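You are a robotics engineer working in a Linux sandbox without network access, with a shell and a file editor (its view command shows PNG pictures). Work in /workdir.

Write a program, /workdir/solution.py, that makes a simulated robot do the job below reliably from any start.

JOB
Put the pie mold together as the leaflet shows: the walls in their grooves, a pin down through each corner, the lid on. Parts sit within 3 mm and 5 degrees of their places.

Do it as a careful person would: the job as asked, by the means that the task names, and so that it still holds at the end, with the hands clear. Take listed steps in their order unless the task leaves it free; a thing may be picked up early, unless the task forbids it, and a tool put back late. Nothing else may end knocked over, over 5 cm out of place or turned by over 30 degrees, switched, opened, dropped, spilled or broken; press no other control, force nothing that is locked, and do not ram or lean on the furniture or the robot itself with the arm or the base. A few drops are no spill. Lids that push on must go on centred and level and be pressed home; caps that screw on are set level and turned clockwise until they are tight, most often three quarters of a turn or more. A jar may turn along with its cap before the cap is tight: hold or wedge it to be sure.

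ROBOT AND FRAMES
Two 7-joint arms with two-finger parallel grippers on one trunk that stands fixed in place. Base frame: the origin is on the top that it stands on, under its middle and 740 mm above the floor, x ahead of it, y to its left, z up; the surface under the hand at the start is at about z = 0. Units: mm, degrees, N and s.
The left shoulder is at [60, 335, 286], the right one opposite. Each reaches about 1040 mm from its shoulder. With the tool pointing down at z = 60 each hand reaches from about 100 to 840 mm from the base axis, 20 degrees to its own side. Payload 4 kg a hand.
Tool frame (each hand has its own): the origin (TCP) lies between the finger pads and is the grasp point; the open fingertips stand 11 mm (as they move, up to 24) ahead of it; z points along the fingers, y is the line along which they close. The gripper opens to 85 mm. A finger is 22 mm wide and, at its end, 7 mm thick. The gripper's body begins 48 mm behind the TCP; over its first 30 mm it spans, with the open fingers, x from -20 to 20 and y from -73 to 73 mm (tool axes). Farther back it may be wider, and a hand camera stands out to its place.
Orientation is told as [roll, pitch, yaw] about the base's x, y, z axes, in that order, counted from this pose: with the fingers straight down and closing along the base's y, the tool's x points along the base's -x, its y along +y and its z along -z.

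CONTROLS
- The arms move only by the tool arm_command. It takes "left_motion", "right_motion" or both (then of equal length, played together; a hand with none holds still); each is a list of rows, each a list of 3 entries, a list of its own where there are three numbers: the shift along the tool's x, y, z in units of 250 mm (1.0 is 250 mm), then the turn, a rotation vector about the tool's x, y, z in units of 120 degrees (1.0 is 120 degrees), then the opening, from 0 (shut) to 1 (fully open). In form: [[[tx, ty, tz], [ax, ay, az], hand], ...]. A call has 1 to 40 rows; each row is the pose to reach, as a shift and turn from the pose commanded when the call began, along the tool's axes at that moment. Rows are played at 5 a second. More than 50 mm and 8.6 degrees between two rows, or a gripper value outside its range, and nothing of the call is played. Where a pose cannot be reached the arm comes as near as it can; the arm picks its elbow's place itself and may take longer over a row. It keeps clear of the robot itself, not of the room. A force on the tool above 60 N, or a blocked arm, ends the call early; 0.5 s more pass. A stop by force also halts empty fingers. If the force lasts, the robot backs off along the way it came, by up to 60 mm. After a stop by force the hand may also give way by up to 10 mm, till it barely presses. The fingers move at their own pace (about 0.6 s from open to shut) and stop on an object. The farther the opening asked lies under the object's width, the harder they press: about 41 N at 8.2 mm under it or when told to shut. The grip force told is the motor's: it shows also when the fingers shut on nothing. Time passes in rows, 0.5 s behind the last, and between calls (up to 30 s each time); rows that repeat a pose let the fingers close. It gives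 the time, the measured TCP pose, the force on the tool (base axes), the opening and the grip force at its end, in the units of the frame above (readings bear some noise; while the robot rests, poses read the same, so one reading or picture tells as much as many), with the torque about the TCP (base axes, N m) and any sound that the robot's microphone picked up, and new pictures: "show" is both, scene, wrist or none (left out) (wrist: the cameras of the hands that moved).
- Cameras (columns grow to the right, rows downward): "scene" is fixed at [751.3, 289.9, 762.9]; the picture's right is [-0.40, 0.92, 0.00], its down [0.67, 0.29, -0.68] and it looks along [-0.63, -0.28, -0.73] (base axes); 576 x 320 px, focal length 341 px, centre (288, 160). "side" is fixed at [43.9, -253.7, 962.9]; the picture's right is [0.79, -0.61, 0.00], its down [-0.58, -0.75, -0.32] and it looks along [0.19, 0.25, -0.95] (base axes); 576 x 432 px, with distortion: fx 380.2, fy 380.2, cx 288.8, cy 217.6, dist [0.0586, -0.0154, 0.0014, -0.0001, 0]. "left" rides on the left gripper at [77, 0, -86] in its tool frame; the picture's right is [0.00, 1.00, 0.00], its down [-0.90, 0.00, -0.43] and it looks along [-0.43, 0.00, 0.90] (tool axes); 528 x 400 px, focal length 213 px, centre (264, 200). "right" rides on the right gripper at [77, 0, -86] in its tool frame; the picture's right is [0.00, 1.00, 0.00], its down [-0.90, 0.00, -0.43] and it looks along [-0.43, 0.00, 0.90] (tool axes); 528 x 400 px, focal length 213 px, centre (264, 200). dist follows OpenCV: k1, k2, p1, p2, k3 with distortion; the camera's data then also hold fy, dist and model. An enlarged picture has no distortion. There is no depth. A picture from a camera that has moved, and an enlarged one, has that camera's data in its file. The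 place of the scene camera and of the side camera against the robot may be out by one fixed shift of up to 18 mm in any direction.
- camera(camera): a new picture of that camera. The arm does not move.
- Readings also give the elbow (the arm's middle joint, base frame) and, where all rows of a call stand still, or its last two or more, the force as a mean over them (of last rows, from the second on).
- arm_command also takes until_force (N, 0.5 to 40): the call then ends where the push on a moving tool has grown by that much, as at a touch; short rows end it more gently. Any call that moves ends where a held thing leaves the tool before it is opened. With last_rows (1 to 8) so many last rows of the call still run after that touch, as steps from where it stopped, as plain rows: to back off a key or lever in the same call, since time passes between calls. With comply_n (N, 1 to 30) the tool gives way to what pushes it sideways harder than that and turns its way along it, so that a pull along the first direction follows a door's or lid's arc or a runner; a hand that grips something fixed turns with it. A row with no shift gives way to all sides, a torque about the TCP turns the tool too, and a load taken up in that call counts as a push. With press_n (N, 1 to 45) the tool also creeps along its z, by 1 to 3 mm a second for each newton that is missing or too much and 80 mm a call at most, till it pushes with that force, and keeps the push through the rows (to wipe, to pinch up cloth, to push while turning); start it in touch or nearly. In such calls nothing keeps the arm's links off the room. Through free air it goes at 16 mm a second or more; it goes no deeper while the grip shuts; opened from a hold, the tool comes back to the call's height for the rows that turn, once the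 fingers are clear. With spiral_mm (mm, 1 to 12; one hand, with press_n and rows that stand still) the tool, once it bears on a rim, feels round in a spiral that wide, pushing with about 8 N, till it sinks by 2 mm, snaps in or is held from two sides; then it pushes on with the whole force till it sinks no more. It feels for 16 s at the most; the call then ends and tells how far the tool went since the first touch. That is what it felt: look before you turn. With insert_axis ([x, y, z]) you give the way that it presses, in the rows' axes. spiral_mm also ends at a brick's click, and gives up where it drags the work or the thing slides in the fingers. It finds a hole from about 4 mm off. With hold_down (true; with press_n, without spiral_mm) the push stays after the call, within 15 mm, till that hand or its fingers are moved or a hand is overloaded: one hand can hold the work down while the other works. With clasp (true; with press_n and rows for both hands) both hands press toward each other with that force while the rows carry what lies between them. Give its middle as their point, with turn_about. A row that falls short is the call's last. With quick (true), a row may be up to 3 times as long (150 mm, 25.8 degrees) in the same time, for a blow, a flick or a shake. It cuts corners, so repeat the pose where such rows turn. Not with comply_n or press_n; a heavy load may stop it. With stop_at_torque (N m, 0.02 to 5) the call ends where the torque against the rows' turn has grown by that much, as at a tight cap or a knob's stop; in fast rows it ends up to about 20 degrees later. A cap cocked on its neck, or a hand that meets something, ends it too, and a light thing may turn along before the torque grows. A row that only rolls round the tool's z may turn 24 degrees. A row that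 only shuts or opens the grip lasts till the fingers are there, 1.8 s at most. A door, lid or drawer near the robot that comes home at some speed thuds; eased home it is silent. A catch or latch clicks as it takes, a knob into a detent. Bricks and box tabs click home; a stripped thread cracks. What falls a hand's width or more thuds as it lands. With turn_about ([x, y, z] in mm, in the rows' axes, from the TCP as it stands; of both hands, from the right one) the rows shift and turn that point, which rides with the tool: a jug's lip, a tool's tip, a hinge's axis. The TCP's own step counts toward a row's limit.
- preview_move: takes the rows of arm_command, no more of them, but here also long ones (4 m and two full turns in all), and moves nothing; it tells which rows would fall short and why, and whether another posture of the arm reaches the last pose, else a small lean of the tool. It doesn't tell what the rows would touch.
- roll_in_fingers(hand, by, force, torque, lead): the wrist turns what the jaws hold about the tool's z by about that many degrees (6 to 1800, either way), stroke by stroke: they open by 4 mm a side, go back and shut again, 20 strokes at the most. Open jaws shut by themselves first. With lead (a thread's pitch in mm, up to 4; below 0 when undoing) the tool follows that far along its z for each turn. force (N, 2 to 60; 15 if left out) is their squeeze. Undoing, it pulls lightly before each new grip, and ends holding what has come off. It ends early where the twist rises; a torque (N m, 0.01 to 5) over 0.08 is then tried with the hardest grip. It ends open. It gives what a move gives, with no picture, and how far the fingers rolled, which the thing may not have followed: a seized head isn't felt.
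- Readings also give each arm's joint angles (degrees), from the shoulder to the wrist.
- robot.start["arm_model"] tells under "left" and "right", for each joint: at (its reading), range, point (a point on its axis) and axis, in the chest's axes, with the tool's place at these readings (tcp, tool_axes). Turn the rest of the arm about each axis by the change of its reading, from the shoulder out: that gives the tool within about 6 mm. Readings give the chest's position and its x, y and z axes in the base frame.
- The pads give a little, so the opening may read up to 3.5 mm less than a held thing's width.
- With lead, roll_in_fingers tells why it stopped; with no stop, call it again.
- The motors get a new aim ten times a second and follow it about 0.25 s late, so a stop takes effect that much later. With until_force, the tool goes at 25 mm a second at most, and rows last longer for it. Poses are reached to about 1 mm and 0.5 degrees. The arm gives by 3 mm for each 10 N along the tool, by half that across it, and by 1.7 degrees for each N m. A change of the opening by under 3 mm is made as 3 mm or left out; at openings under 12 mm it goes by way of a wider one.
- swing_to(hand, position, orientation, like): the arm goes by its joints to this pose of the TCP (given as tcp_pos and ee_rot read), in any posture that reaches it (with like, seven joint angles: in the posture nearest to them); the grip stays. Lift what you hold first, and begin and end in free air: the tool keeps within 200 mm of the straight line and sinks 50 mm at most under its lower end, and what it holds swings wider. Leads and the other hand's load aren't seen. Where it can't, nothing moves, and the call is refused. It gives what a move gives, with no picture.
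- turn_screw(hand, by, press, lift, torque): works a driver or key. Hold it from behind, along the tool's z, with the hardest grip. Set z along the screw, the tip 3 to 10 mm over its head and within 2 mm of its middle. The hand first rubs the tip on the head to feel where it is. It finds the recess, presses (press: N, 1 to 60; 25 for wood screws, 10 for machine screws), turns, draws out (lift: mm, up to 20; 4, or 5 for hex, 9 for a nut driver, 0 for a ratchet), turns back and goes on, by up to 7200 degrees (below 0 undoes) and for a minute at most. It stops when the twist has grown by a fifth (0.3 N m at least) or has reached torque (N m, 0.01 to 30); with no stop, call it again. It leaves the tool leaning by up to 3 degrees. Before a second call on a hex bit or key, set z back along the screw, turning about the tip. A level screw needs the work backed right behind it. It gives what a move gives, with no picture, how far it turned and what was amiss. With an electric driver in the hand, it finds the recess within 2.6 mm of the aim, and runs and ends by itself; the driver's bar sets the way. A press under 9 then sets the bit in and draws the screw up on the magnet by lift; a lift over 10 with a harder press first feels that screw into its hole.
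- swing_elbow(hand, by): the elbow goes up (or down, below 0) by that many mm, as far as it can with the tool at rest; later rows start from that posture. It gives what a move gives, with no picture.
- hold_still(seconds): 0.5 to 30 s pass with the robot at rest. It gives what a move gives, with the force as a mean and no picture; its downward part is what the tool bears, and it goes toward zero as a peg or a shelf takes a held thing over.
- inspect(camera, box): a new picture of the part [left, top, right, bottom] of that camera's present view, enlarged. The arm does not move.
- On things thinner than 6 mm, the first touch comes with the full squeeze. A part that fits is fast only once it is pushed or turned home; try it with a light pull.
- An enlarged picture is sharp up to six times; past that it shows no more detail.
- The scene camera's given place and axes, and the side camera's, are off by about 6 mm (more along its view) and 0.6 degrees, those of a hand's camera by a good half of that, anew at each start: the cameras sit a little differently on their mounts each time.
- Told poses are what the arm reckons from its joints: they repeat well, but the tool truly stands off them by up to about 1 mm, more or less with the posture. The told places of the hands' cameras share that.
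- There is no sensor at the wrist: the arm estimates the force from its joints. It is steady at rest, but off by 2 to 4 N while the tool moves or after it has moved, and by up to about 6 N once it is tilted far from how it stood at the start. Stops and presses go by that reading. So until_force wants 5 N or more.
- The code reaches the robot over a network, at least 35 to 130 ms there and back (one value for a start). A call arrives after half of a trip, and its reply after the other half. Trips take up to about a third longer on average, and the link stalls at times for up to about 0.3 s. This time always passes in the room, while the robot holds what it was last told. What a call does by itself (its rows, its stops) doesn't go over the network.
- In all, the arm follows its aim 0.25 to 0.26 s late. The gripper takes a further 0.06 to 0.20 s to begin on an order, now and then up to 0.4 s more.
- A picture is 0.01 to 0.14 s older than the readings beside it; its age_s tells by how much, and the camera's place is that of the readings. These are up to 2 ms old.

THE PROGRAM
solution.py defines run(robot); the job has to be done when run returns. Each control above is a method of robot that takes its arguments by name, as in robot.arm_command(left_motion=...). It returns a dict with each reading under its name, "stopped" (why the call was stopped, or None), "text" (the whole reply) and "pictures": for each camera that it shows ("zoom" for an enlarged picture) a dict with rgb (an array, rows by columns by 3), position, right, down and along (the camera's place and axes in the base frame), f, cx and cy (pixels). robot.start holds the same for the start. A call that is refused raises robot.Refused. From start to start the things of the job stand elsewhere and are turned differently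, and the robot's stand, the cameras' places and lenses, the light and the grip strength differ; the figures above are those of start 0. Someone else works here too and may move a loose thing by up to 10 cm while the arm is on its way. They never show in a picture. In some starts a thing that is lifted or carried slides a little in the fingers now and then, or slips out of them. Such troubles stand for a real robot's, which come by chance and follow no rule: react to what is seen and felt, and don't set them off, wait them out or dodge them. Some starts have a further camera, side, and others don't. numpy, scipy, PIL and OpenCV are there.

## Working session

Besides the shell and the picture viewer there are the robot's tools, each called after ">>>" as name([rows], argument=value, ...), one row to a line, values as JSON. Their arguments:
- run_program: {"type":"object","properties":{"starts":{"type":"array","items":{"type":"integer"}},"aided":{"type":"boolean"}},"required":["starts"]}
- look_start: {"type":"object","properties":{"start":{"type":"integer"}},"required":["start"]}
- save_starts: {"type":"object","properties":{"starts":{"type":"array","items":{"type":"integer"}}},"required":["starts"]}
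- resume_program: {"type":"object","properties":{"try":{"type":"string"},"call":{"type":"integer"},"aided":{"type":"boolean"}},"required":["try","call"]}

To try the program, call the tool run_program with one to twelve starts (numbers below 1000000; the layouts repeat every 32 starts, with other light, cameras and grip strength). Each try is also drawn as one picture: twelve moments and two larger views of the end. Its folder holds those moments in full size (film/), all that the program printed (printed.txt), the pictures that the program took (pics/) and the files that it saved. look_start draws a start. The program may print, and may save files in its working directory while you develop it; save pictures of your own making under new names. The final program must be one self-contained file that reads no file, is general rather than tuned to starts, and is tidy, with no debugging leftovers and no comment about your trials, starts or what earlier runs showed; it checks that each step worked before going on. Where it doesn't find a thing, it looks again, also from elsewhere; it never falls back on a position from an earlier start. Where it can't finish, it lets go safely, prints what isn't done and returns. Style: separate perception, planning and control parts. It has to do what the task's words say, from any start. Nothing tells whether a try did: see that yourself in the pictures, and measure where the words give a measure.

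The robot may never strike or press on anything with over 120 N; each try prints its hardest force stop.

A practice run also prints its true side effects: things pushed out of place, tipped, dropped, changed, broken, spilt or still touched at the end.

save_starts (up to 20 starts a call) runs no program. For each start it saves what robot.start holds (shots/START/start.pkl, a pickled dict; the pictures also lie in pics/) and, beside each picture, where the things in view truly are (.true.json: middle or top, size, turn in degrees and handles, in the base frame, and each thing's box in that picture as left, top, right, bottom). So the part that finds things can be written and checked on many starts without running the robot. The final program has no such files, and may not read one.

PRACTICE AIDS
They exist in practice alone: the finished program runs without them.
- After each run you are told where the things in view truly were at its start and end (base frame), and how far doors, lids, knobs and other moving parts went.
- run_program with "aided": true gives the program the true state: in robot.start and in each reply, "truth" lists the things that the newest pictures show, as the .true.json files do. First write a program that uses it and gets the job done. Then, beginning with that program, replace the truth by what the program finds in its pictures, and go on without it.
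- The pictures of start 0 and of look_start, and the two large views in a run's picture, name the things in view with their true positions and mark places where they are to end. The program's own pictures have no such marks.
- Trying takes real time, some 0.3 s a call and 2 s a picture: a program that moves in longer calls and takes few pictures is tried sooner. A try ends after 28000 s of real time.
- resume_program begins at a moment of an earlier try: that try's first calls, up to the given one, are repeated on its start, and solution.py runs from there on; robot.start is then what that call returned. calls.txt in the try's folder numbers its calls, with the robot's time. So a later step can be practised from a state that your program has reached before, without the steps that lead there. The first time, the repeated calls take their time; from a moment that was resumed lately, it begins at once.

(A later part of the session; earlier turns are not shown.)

```bash
cd /workdir; cat src/70_job.py
```

```text
# ======================================================================================
# The job
# ======================================================================================

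SURVEY_HEIGHT = 430.0
NEAR_STATIONS = [((190, -200), (230, -250)), ((190, -10), (270, -50)), ((440, -10), (290, -50)), ((440, -230), (250, -250)),
                 ((440, 130), (290, 130)), ((440, 380), (290, 380)), ((230, 370), (320, 380)), ((190, 130), (290, 150))]
FAR_STATIONS = [((600, -40), (640, 30)), ((740, 10), (700, 60)), ((700, 170), (700, 80)), ((560, 220), (620, 100))]

# The stops of a part on its way in: how far outward of its place and how far above it. A short wall comes
# down outside the long walls' knuckles and then slides in between them, so that their roundness guides it.
APPROACHES = {LONG_WALL: ((-12, 96), (-12, 20)), LID: ((0, 47), (0, 28), (0, 15)),
              SHORT_WALL: ((17, 96), (17, 58), (17, 34), (3.2, 34), (3.2, 16))}
LEAST_BITE = {LONG_WALL: 14, SHORT_WALL: 14, PIN: 0, LID: 0}
MOST_IDLE_ROUNDS = 48


class Job:
    def __init__(self, robot):
        self.robot = robot  # DEV
        self.troubles = (Setback, robot.Refused, ValueError)
        self.arms = [Arm(robot, "right"), Arm(robot, "left")]
        self.table = Table([arm.chain.root for arm in self.arms])
        self.failed, self.surveys = [], 0

    def room(self):
        return Room(self.table.obstacles(), self.failed)

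    def room_round(self, part):
        """The room without a loose part, and without what it rests on, which the fingers feel for."""
        return Room(self.table.obstacles(part), self.failed, part.bottom + 2)

    @property
    def arm_at_work(self):
        return min(self.arms, key=lambda arm: arm.parked)

    def other(self, arm):
        return self.arms[arm is self.arms[0]]

    def travel(self, arm, goal):
        """Takes one arm somewhere, with the other out of its way."""
        self.other(arm).park(self.room())
        arm.travel(goal, self.room())

    # ---------------------------------------------------------------------------- looking

    def go_and_see(self, arm, eyes, points):
        """Brings the camera to one of the eyes; tells whether that worked."""
        for _ in range(3):
            tool = plan_viewpoint(arm, eyes, points, self.room()) if eyes else None
            if tool is None:
                break
            if not arm.load and arm.grip < FULL_OPENING:
                arm.set_grip(FULL_OPENING)
            try:
                self.travel(arm, tool)
                return True
            except NoRoute:
                eyes = [eye for eye in eyes if np.linalg.norm(eye - (tool @ arm.camera)[:3, 3]) > 70]
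        return False

    def tour(self, stations):
        """Views from the stations; each survey shifts them another way, to see what was hidden before."""
        views, shift = [], 30 * min(self.surveys, 1) * turn(Z, 137 * self.surveys)[:, 0]
        for arm in sorted(self.arms, key=lambda arm: arm.parked):
            for eye, middle in stations:
                ring = [[*middle, 30] + 150 * turn(Z, yaw)[:, 0] for yaw in range(0, 360, 30)]
                eyes = [np.array([*eye, SURVEY_HEIGHT]) + share * shift for share in (1, 0)]
                if (eye[1] > 50) == (arm.side > 0) and self.go_and_see(arm, eyes, ring):
                    views += arm.look_round()
        return views

    def survey(self):
        """Looks over the table, further out too if something is missing, and finds everything anew."""
        table, views = self.table, []
        for arm in self.arms:
            arm.park(self.room())
        for stations in (NEAR_STATIONS, FAR_STATIONS):
            more = self.tour(stations)
            views += more
            if more and self.find_all(views):
                break
        self.surveys += 1
        dump("survey", views, self)  # DEV
        if not table.base:
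            raise Setback("the mold's base is not in sight")

    def find_all(self, views):
        """Finds the things in views of the table, and looks closely at what is on the base. Tells whether nothing is missing."""
        table, held = self.table, [arm.load for arm in self.arms if arm.load]
        if not table.leaflet:
            table.find_leaflet(views)
        table.search_mold(views)
        if not table.base:
            return False
        table.take_stock(views, held)
        if table.placed and not self.inspect_mold(self.arm_at_work):
            table.take_stock(views, held)
        for part in table.in_the_way():
            if not self.examine(self.arm_at_work, part):
                table.dismiss(part)
        table.adopt()
        return not any(table.missing(shape, held) for shape in NAMES)

    def look_from_sides(self, arm, points, across, reach=120):
        """Views of the points from two opposite sides, along the direction across; by the other arm, if this one gets none."""
        views, middle = [], np.mean(points, 0)
        for looker in (arm, self.other(arm)):
            for side in (1, -1):
                eyes = [middle + share * reach * side * turn(Z, bearing) @ across + 220 * Z
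                        for share in (1, 0.5) for bearing in (0, 35, -35, 70, -70)]
                if self.go_and_see(looker, eyes, points):
                    views += looker.look_at(points, margin=20)
            if views:
                break
        return views

    def examine(self, arm, part):
        """Looks closely at a part, from other sides too if need be, and fits it anew. Gives the views, or None if it is not there."""
        along = unit((part.pose[:3, 0] if part.shape is not PIN else part.centre - arm.chain.root) * [1, 1, 0])
        views = []
        for across, reach in ((np.cross(along, Z), 120), (along, 50)):
            views += self.look_from_sides(arm, part.corners, across, reach)
            if views and self.table.refresh(part, views):
                return views
        return None

    def inspect_mold(self, arm):
        """Checks that the placed parts sit in their places; those that do not count as loose. Tells whether it saw them all."""
        table, seen = self.table, True
        points = np.vstack([body.corners for body in table.mold])
        views = self.look_from_sides(arm, points, table.base.pose[:3, :3] @ unit([1, 1.5, 0]))
        snap("inspect", views, table.mold, table.bodies())  # DEV
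        for place in table.check_mold(views):
            part = table.placed[place]
            there = self.examine(arm, part) is not None
            if not there or not table.sits_in(place, part):
                print(f"a {NAMES[place.shape]} does not sit in its place")
                del table.placed[place]
                table.loose += [part] if there else []
            seen &= there
        table.unseat()
        return seen

    def sight_load(self, arm, views, steady=False):
        """Notes how the load sits in the fingers; gives it where it is."""
        arm.load.pose = arm.grasp.clamped(arm.load)
        load = fit_load(arm.carried, arm.pose @ arm.grasp.pads, views, self.table.bodies(), () if steady else arm.slides)
        arm.load.pose = inverse(arm.pose) @ load.pose
        log("   load", descr(load), twist_between(arm.grasp.pads, arm.load.pose @ arm.grasp.tool @ arm.grasp.pads).round(1))  # DEV
        return load

    def sight_mold(self, arm, views, spread):
        match = self.table.locate_mold(views, [arm.carried], spread, 0.6)
        log("   mold %.2f" % match, descr(self.table.base))  # DEV
        snap("sight", views, [arm.carried, *self.table.mold], self.table.bodies())  # DEV
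        if match < 0.3:
            raise Setback("the mold is not where it was")

    def sight(self, arm, place, spread=0.4, steady=False):
        """Sees the load and the mold in the same pictures."""
        views = arm.look_at(np.vstack([arm.carried.corners, self.table.base.corners]), self.near_end(arm, place))
        self.sight_load(arm, views, steady)
        self.sight_mold(arm, views, spread)
        log("   rel", twist_between(place.pose, inverse(self.table.base.pose) @ arm.carried.pose).round(2))  # DEV

    def near_end(self, arm, place):
        """The part of the load that lies toward the camera, as it is now and in its place."""
        cloud = arm.load.cloud
        local = arm.load.shape.cloud[cloud[:, 0] > cloud[:, 0].max() - 50]
        return np.vstack([apply(arm.carried.pose, local), apply(self.table.nearest_goal(place, arm.carried), local)])

    # ---------------------------------------------------------------------------- taking

    def grip(self, arm, part, grasp):
        """Closes in on a part from just over it and takes hold."""
        tool = part.pose @ grasp.entry
        advance = fingertip(grasp.width) - fingertip(grasp.opening)
        if arm.feel(backed_off(tool, 26), 8.0, 15.0):
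            raise Setback(f"the hand met something over a {NAMES[part.shape]}")
        arm.settle(backed_off(tool, 26), (0.6, 0.4))
        grazing = lowest(backed_off(tool, -2), grasp.width) < max(BOARD_TOP, part.bottom) + 6
        if arm.feel(backed_off(tool, -advance - 1) if grazing else tool, 2.0 if grazing else 4.0):
            short = -apply(inverse(tool), arm.pose[:3, 3])[2]
            if not grazing or short + advance > 9:
                raise Setback(f"the fingers met something at a {NAMES[part.shape]}")
            tool = backed_off(tool, max(short + advance + 0.2, 0))
        arm.move(tool)
        arm.set_grip(0)
        log("  grip", arm.name, arm.opening, arm.force)  # DEV
        if not -4 < arm.opening - grasp.width < 2.5 or arm.opening < 0.8:
            arm.set_grip(grasp.opening)
            raise Setback(f"the fingers missed a {NAMES[part.shape]}")
        arm.load = Body(part.shape, grasp.clamped(Body(part.shape, inverse(arm.pose) @ part.pose)))
        arm.grasp, arm.misses = grasp, 0

    def pick(self, arm, part, grasp, views):
        self.failed.append(part.pose @ grasp.entry)
        self.travel(arm, backed_off(part.pose @ grasp.entry, 95))
        above = arm.look_at(part.corners, margin=20)
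        guesses = [Body(part.shape, part.pose @ pose(along * X)) for along in ((0,) if part.shape is PIN else (0, -10, 10))]
        check = max((polish(guess, above, self.table.bodies(part), rough_belief(guess, 0.5), 0.7) for guess in guesses), key=lambda fit: fit.match)
        log("  hover", descr(check))  # DEV
        snap("hover", above, [check], self.table.bodies(part))  # DEV
        if check.match < 0.3 or np.linalg.norm(check.centre - part.centre) > 5:
            raise Setback(f"a {NAMES[part.shape]} has moved")
        polish(part, views + above, self.table.bodies(part), rough_belief(part, 0.4), 0.6)
        log("  final", descr(part))  # DEV
        arm.set_grip(grasp.opening)
        self.grip(arm, part, grasp)
        self.failed.pop()
        self.table.loose.remove(part)
        if part.shape is PIN:
            self.sight_load(arm, arm.look_at(arm.carried.corners), steady=True)
        way_out = plan_exit(arm, Room(self.table.obstacles(), floor=part.bottom + 2))
        log("  exit", way_out)  # DEV
        if way_out[:2].any():
            arm.feel(shifted(arm.aim, way_out), 3.0)
        arm.move(shifted(arm.aim, 32 * Z), 8.0)

    def loosen(self, part):
        """For a part that the fingers cannot take as it lies: slides it clear, or has the mold round it taken apart."""
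        way = plan_drag(part, self.arms, self.room_round(part), self.table)
        if way:
            _, arm, tool, shift = way
            log("drag", descr(part), arm.name, shift.round(), tool[:3, 3].round(), tool[:3, 2].round(2))  # DEV
            self.failed.append(tool)
            self.travel(arm, backed_off(tool, 95))
            arm.set_grip(0)
            if not arm.feel(backed_off(tool, 12), 5.0) and arm.feel(backed_off(tool, -12), 1.5, 8.0):
                arm.wipe(shift)
                part.pose = shifted(part.pose, shift)
            arm.withdraw()
        elif self.table.placed and part in self.table.in_the_way():
            self.table.give_up_places()
        else:
            self.table.phantoms.append(part)
            raise Setback(f"a {NAMES[part.shape]} cannot be taken")

    def fetch(self):
        """Picks up a part that is wanted, from the top down. Gives the arm that holds it, or None if it only prepared for that."""
        table = self.table

        def plan(part):
            return plan_pick(part, table.goals(part.shape) if part.shape is table.due else [], self.arms, self.room_round(part))

        def reluctance(part):
            return 60 * max(SURE_MATCH[part.shape] - part.match, 0) - part.centre[2] * (part in table.in_the_way())

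        plans = [(plan(part) or (200, self.arm_at_work, None), part) for part in table.wanted()]
        if not plans:
            table.phantoms = []
            raise Setback(f"no {NAMES[table.due]} is in sight")
        (cost, arm, _), part = min(plans, key=lambda option: option[0][0] + reluctance(option[1]))
        log("fit", descr(part), arm.name, "%.1f" % cost)  # DEV
        views = self.examine(arm, part)
        if not views:
            table.dismiss(part)
            raise Setback(f"a {NAMES[part.shape]} is not where it seemed")
        table.adopt()
        if part not in table.loose:
            return None
        way = plan(part)
        if not way:
            self.loosen(part)
            return None
        self.pick(way[1], part, way[2], views)
        return way[1]

    def hand_over(self, giver):
        """Passes a wall that was lying to the other hand, which takes it by its upper edge. Gives the arm that then holds it."""
        taker, shape = self.other(giver), giver.load.shape
        way = giver.misses < 2 and plan_meeting(shape, giver, giver.grasp, taker, self.table.goals(shape), self.room())
        if not way:
            return giver
        _, meeting, take = way
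        giver.misses += 1
        self.travel(giver, meeting @ inverse(giver.load.pose))
        wall = self.sight_load(giver, giver.look_at(giver.carried.corners))
        taker.set_grip(take.opening)
        taker.travel(backed_off(wall.pose @ take.tool, 90), Room([*self.table.obstacles(), giver.hand, wall]))
        views = taker.look_at(wall.corners)
        polish(wall, views, [giver.hand], Belief(wall.pose, (2, 2, 2, 1, 1, 1), pose(wall.centre)), 0.6)
        log("  taker sees", descr(wall), twist_between(giver.carried.pose, wall.pose).round(1))  # DEV
        snap("taker", views, [wall], [giver.hand])  # DEV
        self.grip(taker, wall, take)
        giver.load = None
        giver.set_grip(FULL_OPENING)
        giver.move(backed_off(giver.aim, 90), 20.0)
        return taker

    # ---------------------------------------------------------------------------- putting

    def over_mouth(self, arm, mouth, yaw, height):
        """The tool's pose with the held pin upright and its point at a height over a bore's mouth."""
        return pose(mouth.pose[:3, 3] + height * Z, turn(Z, yaw)) @ inverse(arm.load.pose)

    def sight_point(self, arm, mouth, yaw):
        """Brings a held pin high over a bore and notes where its point is."""
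        self.travel(arm, self.over_mouth(arm, mouth, yaw, 50))
        views = arm.look_at(arm.carried.corners, arm.carried.pose[None, :3, 3])
        pin = self.sight_load(arm, views[:1])
        fit_point(pin, arm.pose @ arm.grasp.pads, views[1])
        snap("point", views, [pin], [])  # DEV
        arm.load.pose = inverse(arm.pose) @ pin.pose

    def thread_pin(self, arm, mouth, yaw, depths):
        """Lowers a pin into a bore, by way of the depths. Tells whether it reached the last of them."""
        arm.settle(self.over_mouth(arm, mouth, yaw, 50), (1, 0.3))
        if arm.feel(self.over_mouth(arm, mouth, yaw, 14), 4.0, 8.0):
            return False
        views = arm.look_at(arm.carried.corners, mouth.corners)
        pin = fit_load(arm.carried, arm.pose @ arm.grasp.pads, views[:1], self.table.bodies(), arm.slides)
        if np.linalg.norm(pin.centre - arm.carried.centre) > 2.5 or not fit_mouth(mouth, views[1], [arm.carried]):
            log("   slid or no bore", pin.centre - arm.carried.centre)  # DEV
            return False
        snap("bore", views, [arm.carried, mouth], [])  # DEV
        arm.settle(self.over_mouth(arm, mouth, yaw, 6), (0.25, 0.15))
        *stages, goal = (self.over_mouth(arm, mouth, yaw, -depth) for depth in depths)
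        if not all(map(arm.peck, stages)):
            return False
        arm.feel(shifted(goal, -3.5 * Z), 1.5, 8.0)
        return (arm.pose - goal)[2, 3] < 5

    def insert_pin(self, arm, place, spin):
        """Lowers a pin through the two knuckles of a corner. Tells whether it went home."""
        yaw = heading(self.table.goal(place, spin)[:3, 0])
        self.sight_point(arm, self.table.mouth(place), yaw)
        self.sight_mold(arm, arm.look_at(np.vstack([body.corners for body in self.table.mold])), 1.0)
        return self.thread_pin(arm, self.table.mouth(place), yaw, (10, 32, PIN_SHAFT))

    def stow_pin(self, arm):
        """Stands the held pin in a free socket. Tells whether that worked."""
        spots = list(itertools.product(self.table.free_sockets(), range(0, 360, 30)))
        best = plan_delivery(arm, [pose(socket.pose[:3, 3], turn(Z, yaw)) for socket, yaw in spots], self.room()) if spots else None
        if best is None:
            return False
        socket, yaw = spots[best]
        mouth = Body(SOCKET_MOUTH, pose((*socket.pose[:2, 3], BOARD_TOP + SOCKET_DEPTH)))
        self.sight_point(arm, mouth, yaw)
        if not self.thread_pin(arm, mouth, yaw, (10, SOCKET_DEPTH)):
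            self.table.sockets.remove(socket)
            self.table.fixtures.append(socket)
            raise Setback("a corner pin does not go into a socket")
        self.table.loose.append(self.let_go(arm))
        return True

    def stand_on_rim(self, arm, tool):
        """Stands a wall beside its groove, which levels it in the fingers and tells how high it is held."""
        slid = -arm.slides[0]
        arm.feel(shifted(tool, -(12 + slid) * Z), 1.5, 9.0)
        goal, wall = tool @ arm.load.pose, arm.carried.pose
        pitch = goal[:3, 1] * (twist_between(wall, goal)[3:] @ goal[:3, 1])
        wall = twisted_about(wall, np.concatenate([np.zeros(3), pitch]), (arm.pose @ arm.grasp.pads)[:3, 3])
        rise = goal[2, 3] - wall[2, 3]
        log("   rim: pitch %.1f rise %.1f" % (pitch @ goal[:3, 1], rise))  # DEV
        if rise < -9:
            return False
        arm.load.pose = inverse(arm.pose) @ shifted(wall, rise * Z)
        arm.aim = arm.pose
        arm.move(shifted(arm.aim, 3 * Z))
        return rise < 4 + slid

    def insert(self, arm, place, spin):
        """Lowers the load into its place, looking at both on the way. Tells whether it went home."""
        def tool(outward, height):
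            return self.table.target(place, spin) @ pose((0, outward, height)) @ inverse(arm.load.pose)

        stops = APPROACHES[place.shape]
        self.travel(arm, tool(*stops[0]))
        self.sight(arm, place, 1.0)
        if arm.bite < LEAST_BITE[place.shape]:
            return False
        for stop, onward in zip(stops, stops[1:]):
            arm.settle(tool(*stop))
            if arm.feel(tool(*onward), 4.0 if onward[1] < stop[1] else 1.5, 8.0):
                return False
            self.sight(arm, place)
        arm.settle(tool(*stops[-1]))
        if place.shape in WALLS:
            rim = BOARD_TOP - GROOVE_FLOOR
            if not self.stand_on_rim(arm, tool(stops[-1][0], rim)):
                return False
            arm.settle(tool(0, rim + 3))
            self.sight(arm, place, steady=True)
            arm.settle(tool(0, rim + 2.5))
        left = arm.ease_down(tool(0, 0))
        log("   left %.1f" % left)  # DEV
        return left < 2

    def let_go(self, arm):
        """Opens the fingers and takes the hand away. Gives the part as it was left."""
        arm.check_load()
        arm.aim = arm.pose
        part, arm.load = arm.carried, None
        part.match = SURE_MATCH[part.shape]
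        arm.set_grip(arm.grasp.release)
        arm.move(backed_off(arm.aim, 35), 10.0)
        arm.rise(CRUISE + 30)
        return part

    def set_down(self, arm):
        """Stands the load on a bare spot of the table; a pin goes into a socket if there is one."""
        if arm.load.shape is PIN and not arm.grasp.flat and self.stow_pin(arm):
            return
        rest = plan_rest(arm, self.arms, self.room(), self.table)
        if rest is None:
            raise Setback(f"there is no room to put a {NAMES[arm.load.shape]} down")
        log("  set down at", rest[:3, 3].round(), heading(rest[:3, 0]))  # DEV
        self.failed.append(rest @ inverse(arm.load.pose))
        self.travel(arm, shifted(self.failed[-1], CRUISE * Z))
        self.sight_load(arm, arm.look_at(arm.carried.corners))
        tool = rest @ inverse(arm.load.pose)
        arm.settle(shifted(tool, CRUISE * Z), (1, 0.4))
        if not arm.feel(shifted(tool, 14 * Z), 5.0):
            arm.feel(shifted(tool, -5 * Z), 1.0, 8.0)
            arm.aim = arm.pose
        if arm.pose[2, 3] > tool[2, 3] + BOARD_TOP + 4:
            raise Setback("something lies on the spot that seemed bare")
        self.failed.pop()
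        self.table.loose.append(self.let_go(arm))

    def lower(self, arm):
        """Lets the load down on whatever is under it."""
        arm.feel(shifted(arm.aim, -(lowest(arm.aim, arm.opening, arm.load) + 4) * Z), 4.0, 8.0)
        self.table.loose.append(self.let_go(arm))

    def deliver(self, arm):
        """Puts the load in its place; or down, if it is not its turn or it has to be taken anew."""
        keep(self)  # DEV
        table, shape = self.table, arm.load.shape
        ways, goals = [(place, spin) for place in table.open_places(shape) for spin in place.turns], table.goals(shape)
        ready = shape is table.due and not table.in_the_way() and not arm.grasp.flat
        while ready and arm.misses < 4 and arm.bite >= LEAST_BITE[shape]:
            best = plan_delivery(arm, goals, self.room())
            if best is None:
                break
            self.failed.append(goals[best] @ inverse(arm.load.pose))
            arm.misses += 1
            if (self.insert_pin if shape is PIN else self.insert)(arm, *ways[best]):
                self.failed.pop()
                table.placed[ways[best][0]] = self.let_go(arm)
                if not self.inspect_mold(arm):
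                    raise Setback("a part of the mold has gone from its place")
                return
            arm.withdraw()
            if arm.misses % 2 == 0 or not arm.load:
                raise Setback(f"a {NAMES[shape]} does not go in")
        self.set_down(arm)

    # ---------------------------------------------------------------------------- the steps

    def step(self):
        keep(self)  # DEV
        arm = next((arm for arm in self.arms if arm.load), None) or self.fetch()
        if arm:
            self.deliver(self.hand_over(arm) if arm.grasp.flat and arm.load.shape in WALLS else arm)

    def work(self):
        """Fits part after part; after a setback it draws back and looks anew. Gives up when the mold has long ceased to grow."""
        record, idle_rounds, fresh = 0, 0, False
        fresh = bool(RESUME)  # DEV
        while idle_rounds < MOST_IDLE_ROUNDS and (self.table.due or not fresh):
            try:
                if not fresh:
                    for arm in sorted(self.arms, key=lambda arm: bool(arm.load)):
                        arm.withdraw()
                    self.survey()
                if self.table.due:
                    self.step()
                fresh = True
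            except self.troubles as setback:
                print("setback:", setback)
                log("SETBACK", setback, __import__("traceback").format_exc() if isinstance(setback, ValueError) else "")  # DEV
                fresh = isinstance(setback, NoRoute)
            idle_rounds = 0 if len(self.table.placed) > record else idle_rounds + (1 if fresh else 2)
            record = max(record, len(self.table.placed))

    def finish(self):
        """Leaves both hands empty and clear, and says what is not done."""
        for arm, get_rid_of_load in itertools.product(self.arms, (self.set_down, self.lower)):
            try:
                arm.withdraw()
                if arm.load:
                    get_rid_of_load(arm)
            except self.troubles as setback:
                print("setback:", setback)
        undone = [NAMES[place.shape] for place in PLACES if place not in self.table.placed]
        print("not in place: " + ", ".join(undone) if undone else "the pie mold is together")


def run(robot):
    dev_start(robot)  # DEV
    job = Job(robot)
    if dev_restore(job): return  # DEV
    for arm in job.arms:
        arm.calibrate()
    job.work()
    job.finish()
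```

```bash
cd /workdir; cat src/60_control.py; cat src/50_arm.py
```

```text
# ======================================================================================
# Control: moving one arm and its camera
# ======================================================================================

PARKED_JOINTS = np.array([0.0, 0, 0, 38, 0, 108, 0])


class Setback(Exception):
    """A step did not work out; the job looks again and tries anew."""


class NoRoute(Setback):
    """An arm cannot get to a pose, and has not set out for it."""


class Arm:
    """One arm: what it was last told, what it last read, and what it holds."""

    def __init__(self, robot, name):
        self.robot, self.name, self.reading = robot, name, robot.start
        chest = pose(robot.start["chest position"], Rotation.from_matrix(np.array(robot.start["chest axes"]).T).as_matrix())
        self.chain = Chain(robot.start["arm_model"][name], chest)
        self.side = np.sign(self.chain.root[1])
        self.aim, self.grip, self.parked = self.pose, FULL_OPENING, False
        self.load, self.grasp, self.misses = None, None, 0
        picture = robot.start["pictures"][name]
        self.focal, self.middle = picture["f"], np.array([picture["cx"], picture["cy"]])
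        self.frame = np.array(picture["rgb"].shape[1::-1])
        self.camera = inverse(self.pose) @ View.told_pose(picture)

    @property
    def pose(self):
        axes = Rotation.from_euler("xyz", self.reading[self.name + "_ee_rot"], degrees=True).as_matrix()
        return pose(self.reading[self.name + "_tcp_pos"], axes @ TOOL_DOWN)

    @property
    def opening(self):
        return max(self.reading[self.name + "_opening"], 0.0)

    @property
    def force(self):
        return np.array(self.reading[self.name + "_wrist_force"])

    @property
    def joints(self):
        return np.array(self.reading[self.name + "_joint angles"])

    @property
    def hand(self):
        return Body(hand_shape(round(self.opening)), self.pose)

    @property
    def carried(self):
        """The load where it now is."""
        return Body(self.load.shape, self.pose @ self.load.pose)

    @property
    def bite(self):
        """How deep the load sits between the fingers."""
        cloud = self.load.cloud
        return fingertip(self.grasp.width) - cloud[np.abs(cloud[:, 0]) < 11, 2].min(initial=fingertip(self.grasp.width))

    @property
    def slides(self):
        """By how much the load may have slid since it was last seen, and still be in the fingers."""
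        return np.arange(-max((self.load.pose @ self.grasp.tool)[2, 3], 0), max(self.bite, 1), 3.0)

    def rows(self, path):
        """Rows for a path; the turn stays continuous past half a turn."""
        rows, last = [], np.zeros(3)
        for place in path:
            local = inverse(self.aim) @ place
            spin = Rotation.from_matrix(local[:3, :3]).as_rotvec(degrees=True)
            last = min(spin, spin - 360 * unit(spin), key=lambda option: np.linalg.norm(option - last))
            rows.append([(local[:3, 3] / 250).tolist(), (last / 120).tolist(), float(self.grip / FULL_OPENING)])
        return rows

    def can_follow(self, path):
        picked = path[::-1][::int(np.ceil(len(path) / 40))][::-1]
        try:
            reply = self.robot.preview_move(**{self.name + "_motion": self.rows(picked)})
        except self.robot.Refused as refusal:
            log("   preview refused", refusal)  # DEV
            return False
        if "fall short" in reply["text"]: log("   preview", reply["text"][:200], self.joints.round(), path[-1][:3, 3].round())  # DEV
        return "fall short" not in reply["text"]

    def follow(self, path, touching=False, **options):
        """Plays a path. Gives why it stopped early, or None."""
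        while path:
            count = next((i for i, place in enumerate(path[:40]) if gap(self.aim, place)[1] > 100), min(40, len(path)))
            piece, path = path[:max(count, 1)], path[max(count, 1):]
            self.reading = self.robot.arm_command(**{self.name + "_motion": self.rows(piece)}, show="none", **options)
            stopped = self.reading["stopped"] or ("out of reach" if "out of reach" in self.reading["text"] else None)
            if stopped:
                log("   stopped", self.name, stopped, self.pose[:3, 3], self.force)  # DEV
                self.aim = self.pose
                return stopped
            miss = twist_between(piece[-1], self.pose)
            self.aim = twisted(piece[-1], miss * (0 if touching else 1.0 if np.linalg.norm(miss[:3]) > 4 else 0.25))
        return None

    def move(self, goal, step=45.0):
        """Goes straight to the goal, through free air."""
        stopped = self.follow(straight(self.aim, goal, step))
        if stopped:
            raise Setback(f"the {self.name} arm was stopped: {stopped}")

    def feel(self, goal, step=2.0, force=10.0):
        """Creeps toward the goal. Tells whether something holds the tool back; a second, slower touch confirms it."""
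        way, touched = unit(goal[:3, 3] - self.pose[:3, 3]), False
        while not touched and self.follow(straight(self.aim, goal, step), touching=True, until_force=force):
            touched = self.follow(straight(self.aim, goal, 1.0)[:10], touching=True, until_force=force)
        log("   feel", bool(touched), twist_between(goal, self.pose)[:3].round(1), self.force)  # DEV
        self.check_load()
        return bool(touched) or (goal - self.pose)[:3, 3] @ way > 1.5

    def wiggle(self, middle, radius):
        """Circles outward and back in round a pose, level with the table."""
        radii = radius * np.interp(np.arange(28), (0, 10, 20, 27), (0.2, 1, 1, 0))
        self.follow([shifted(middle, size * turn(Z, 45 * i)[:, 0]) for i, size in enumerate(radii)], touching=True)
        log("   wiggle", twist_between(middle, self.pose)[:3].round(1), self.force)  # DEV

    def ease_down(self, goal):
        """Lowers the load to the goal, shaking it past edges that it catches on. Gives how far above it it stays."""
        def above():
            return self.pose[2, 3] - goal[2, 3]

        for radius in (0, 1.3, 2.2):
            if radius:
                self.wiggle(shifted(goal, max(above() - 2, 0) * Z), radius)
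            self.feel(shifted(goal, -3.5 * Z), 1.0, 8.0)
            if above() < 1:
                break
        return above()

    def peck(self, goal):
        """Lowers a pin gently to the goal; where it lands on a rim, it lifts off and tries beside. Tells whether it got there."""
        for attempt, shift in enumerate([np.zeros(3), *(1.5 * turn(Z, yaw) @ unit(goal[:3, 1] * [1, 1, 0]) for yaw in (90, 270, 0, 180))]):
            if attempt:
                self.move(shifted(self.aim, 4 * Z))
                self.settle(shifted(goal, shift + (self.aim - goal)[2, 3] * Z))
            self.follow(straight(self.aim, shifted(goal, shift), 0.8), touching=True, until_force=6)
            log("   peck", attempt, twist_between(goal, self.pose)[:3].round(1), self.force)  # DEV
            self.check_load()
            if (self.pose - goal)[2, 3] < 2.5:
                return True
        return False

    def wipe(self, shift, force=9.0):
        """Moves level with the table while the fingertips press on what is under them."""
        self.aim = self.pose
        down = self.aim[:3, :3].T @ -Z
        self.follow(straight(self.aim, shifted(self.aim, shift), 3.0), touching=True, press_n=force, insert_axis=down.tolist())
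        log("   wipe", self.pose[:3, 3], self.force, self.reading["text"][:200])  # DEV

    def check_load(self):
        if self.load and self.opening < max(self.grasp.width - 4, 0.8):
            shape, self.load = self.load.shape, None
            raise Setback(f"a {NAMES[shape]} slipped out of the fingers")

    def settle(self, goal, tolerance=(0.3, 0.15)):
        """Goes to the goal and takes out what the arm is still off by."""
        self.move(goal, 15.0)
        for _ in range(3):
            if (np.array(gap(self.pose, goal)) < tolerance).all():
                break
            self.aim = self.pose
            self.move(goal)

    def set_grip(self, opening):
        self.grip = float(np.clip(opening, 0, FULL_OPENING))
        self.follow([self.aim] * 5, touching=True)

    def swing(self, goal, like):
        """Goes by the joints; tells whether the arm got there."""
        angles = Rotation.from_matrix(goal[:3, :3] @ TOOL_DOWN).as_euler("xyz", degrees=True)
        try:
            self.reading = self.robot.swing_to(hand=self.name, position=goal[:3, 3].tolist(),
                                               orientation=angles.tolist(), like=like.tolist())
        except self.robot.Refused as refusal:
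            log("   swing refused", self.name, refusal, self.joints.round(), like.round())  # DEV
            return False
        arrived = gap(self.pose, goal)[0] < 4 and not self.reading["stopped"]
        if not arrived: log("   swing failed", self.name, self.reading["text"][:200])  # DEV
        self.aim = goal if arrived else self.pose
        return arrived

    def rise(self, height):
        """Lifts the hand and its load straight up until all is above the height."""
        lift = height - lowest(self.aim, self.opening, self.load)
        if lift > 1:
            self.follow(straight(self.aim, shifted(self.aim, lift * Z)))

    def withdraw(self):
        """Takes the hand, with what it still holds, up and out of whatever it is among."""
        if self.load and self.opening < max(self.grasp.width - 4, 0.8):
            self.load = None
        if not self.parked:
            self.aim = self.pose
            if not self.load and self.pose[2, 3] < 250:
                self.follow(straight(self.aim, backed_off(self.aim, 40), 10.0))
            if self.load and lowest(self.aim, self.opening, self.load) < 75:
                self.feel(shifted(self.aim, 60 * Z), 5.0, 20.0)
            self.rise(CRUISE + 30)

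    def change_posture(self, goal, room):
        """Swings, high over the table, into the posture that suits the goal."""
        (posture,), _ = self.chain.postures([goal])
        if not self.parked:
            self.rise(300)
        for x, y in ((310, 200 * self.side), (330, 60 * self.side), (380, 300 * self.side)):
            tools = [tool_down((x, y, 400 if self.load else 340), yaw) for yaw in range(0, 360, 15)]
            joints, strains = self.chain.postures(tools)
            best = np.argmin(strains + np.abs(joints[:, 6] - posture[6]) / 30)
            if room.clearance([tools[best]], self.opening, self.load) > 20 and self.swing(tools[best], joints[best]):
                self.parked = False
                return
        raise Setback(f"the {self.name} arm finds no way to its work")

    def travel(self, goal, room):
        """Goes to a goal in free air, round whatever is in the way; a last stretch down among the things is felt out."""
        for fresh_posture in (self.parked, True):
            if fresh_posture:
                self.change_posture(goal, room)
            for path in itertools.islice(plan_routes(self, goal, room), 4):
                if self.can_follow(path):
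                    high = max((i + 1 for i, tool in enumerate(path) if lowest(tool, self.opening, self.load) > 90), default=0)
                    stopped = self.follow(path[:high]) or self.follow(path[high:], until_force=25)
                    log("  travel", self.name, len(path), goal[:3, 3].round(), self.joints.round(), stopped or "")  # DEV
                    if stopped:
                        raise Setback(f"the {self.name} arm was stopped: {stopped}")
                    return
        raise NoRoute(f"the {self.name} arm finds no route")

    def park(self, room):
        """Folds the arm up, out of the other's way."""
        if not self.parked:
            self.rise(300)
            joints = PARKED_JOINTS + [0, 0, 0, 0, 0, 0, np.clip(self.joints[6], -90, 90)]
            goal = self.chain.poses(joints)[0]
            if not self.swing(goal, joints):
                self.change_posture(tool_down((330, 200 * self.side, 340), 150 * self.side), room)
                if not self.swing(goal, joints):
                    raise Setback(f"the {self.name} arm cannot be folded up")
            self.parked = True

    def pixels(self, tool, points):
        """Where the points show in the camera's whole picture with the tool at a pose, and their depths."""
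        local = apply(inverse(tool @ self.camera), points)
        depth = np.maximum(local[:, 2:], 30)
        return self.middle + self.focal * local[:, :2] / depth, depth

    def frame_round(self, points, margin):
        """The part of the picture that holds the points with margin (mm) round them."""
        pixels, depth = self.pixels(self.pose, points)
        pad = margin * self.focal / depth
        low, high = np.clip((pixels - pad).min(0), 0, self.frame), np.clip((pixels + pad).max(0), 0, self.frame)
        size = self.frame * np.clip(((high - low) / self.frame).max(), 1 / 5.5, 1)
        corner = np.clip((low + high - size) / 2, 0, self.frame - size)
        return [*corner, *(corner + size)]

    def pictures(self, boxes):
        """Views of parts of the camera's picture, once the arm rests."""
        self.reading = self.robot.hold_still(seconds=0.5)
        self.check_load()
        shot = Shot(self.pose @ self.camera, [self.hand])
        return [View(self.robot.inspect(camera=self.name, box=[int(round(edge)) for edge in box])["pictures"]["zoom"], shot)
                for box in boxes]

    def look_at(self, *point_sets, margin=12.0):
        return self.pictures([self.frame_round(points, margin) for points in point_sets])

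    def calibrate(self):
        """Finds how the camera sits on the hand."""
        if self.opening < FULL_OPENING - 1:
            self.set_grip(FULL_OPENING)
        lines = apply(self.pose, OPEN_FINGERS.skeleton)
        views = self.look_at(*(lines[side * OPEN_FINGERS.skeleton[:, 1] > 0] for side in (1, -1)))
        views[0].shot.hand.clear()
        self.camera = self.camera @ camera_error(views, self.pose)

    def look_round(self):
        """Views of all that the fingers leave free, and of the whole picture."""
        return self.pictures([np.tile(self.frame, 2) * box for box in ((0, 0, 0.59, 0.59), (0.41, 0, 1, 0.59), (0, 0, 1, 1))])
# ======================================================================================
# Planning: the arms' kinematics
# ======================================================================================

class Chain:
    """One arm's joints."""

    def __init__(self, model, chest):
        self.at, self.limits = np.array(model["at"]), np.array(model["range"])
        self.points = apply(chest, model["point"])
        self.axes = unit(np.array(model["axis"]) @ chest[:3, :3].T)
        self.tool = chest @ pose(model["tcp"], Rotation.from_matrix(np.array(model["tool_axes"]).T).as_matrix())
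        self.root = self.points[0] * [1, 1, 0]

    def forward(self, joints):
        """For rows of joint angles: the tool's place and axes, and each joint's point and axis."""
        axes, shift = np.tile(np.eye(3), (len(joints), 1, 1)), np.zeros((len(joints), 3))
        points, directions = [], []
        for point, axis, angle in zip(self.points, self.axes, np.radians(joints - self.at).T):
            points.append(axes @ point + shift)
            directions.append(axes @ axis)
            cross = cross_matrix(axis)
            axes = axes @ (np.eye(3) + np.sin(angle)[:, None, None] * cross + (1 - np.cos(angle))[:, None, None] * (cross @ cross))
            shift = points[-1] - axes @ point
        return axes @ self.tool[:3, 3] + shift, axes @ self.tool[:3, :3], np.stack(points, 1), np.stack(directions, 1)

    def solve(self, targets, joints, rounds=25):
        """Joint angles that reach each target from a first guess each, and whether they do."""
        targets, joints = np.asarray(targets), np.array(joints, float)
        for _ in range(rounds):
            place, axes, points, directions = self.forward(joints)
            spin = Rotation.from_matrix(targets[:, :3, :3] @ axes.transpose(0, 2, 1)).as_rotvec()
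            error = np.hstack([(targets[:, :3, 3] - place) / 300, spin])
            jacobian = np.concatenate([np.cross(directions, place[:, None] - points) / 300, directions], 2)
            square = jacobian.transpose(0, 2, 1) @ jacobian + 0.002 * np.eye(6)
            step = np.degrees(jacobian @ np.linalg.solve(square, error[..., None]))[..., 0]
            joints += step / np.maximum(1, np.abs(step).max(1, keepdims=True) / 30)
        return joints, np.abs(error).max(1) < 0.003

    def strain(self, joints):
        """How awkward postures are; infinite outside the joints' ranges."""
        margin = np.minimum(joints - self.limits[:, 0], self.limits[:, 1] - joints)
        cost = (np.maximum(0, 1 - margin / [30, 20, 30, 12, 30, 15, 50]) ** 2).sum(-1) * 3
        cost += (joints[..., 0] / 150) ** 2 + (joints[..., 2] / 90) ** 2 + (joints[..., 4] / 120) ** 2
        cost += np.maximum(0, 1 - np.abs(joints[..., 5]) / 25) + np.maximum(0, 1 - joints[..., 3] / 40)
        return np.where(margin.min(-1) > 2, cost, np.inf)

    def postures(self, targets):
        """For each target the posture with the elbow up, and its strain; infinite where the arm would cross the trunk."""
        targets = np.asarray(targets)
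        reaches = (targets[:, :3, 3] - WRIST_BACK * targets[:, :3, 2] - self.root) * [1, 1, 0]
        seeds = np.tile([0.0, 25, 0, 90, 0, 65, 0], (len(targets), 1))
        seeds[:, 0] = np.degrees(np.arctan2(reaches[:, 1], reaches[:, 0])) * self.axes[0, 2]
        roll = np.einsum("ni,nij->nj", targets[:, :3, 0], self.forward(seeds)[1])
        seeds[:, 6] = np.degrees(np.arctan2(roll[:, 1], roll[:, 0])) * np.sign(self.axes[6] @ self.tool[:3, 2])
        joints, reached = self.solve(targets, seeds)
        joints = (joints + 180) % 360 - 180
        share = np.clip(-(reaches @ self.root) / (reaches ** 2).sum(1), 0, 1)
        nearest = self.root + share[:, None] * reaches
        past_trunk = (np.linalg.norm(nearest, axis=1) > 85) & ((nearest[:, 0] > 0) | ((self.root + reaches)[:, 1] * self.root[1] > 0))
        return joints, np.where(reached & past_trunk, self.strain(joints), np.inf)

    def poses(self, joints):
        return [pose(place, axes) for place, axes in zip(*self.forward(np.atleast_2d(joints))[:2])]
```

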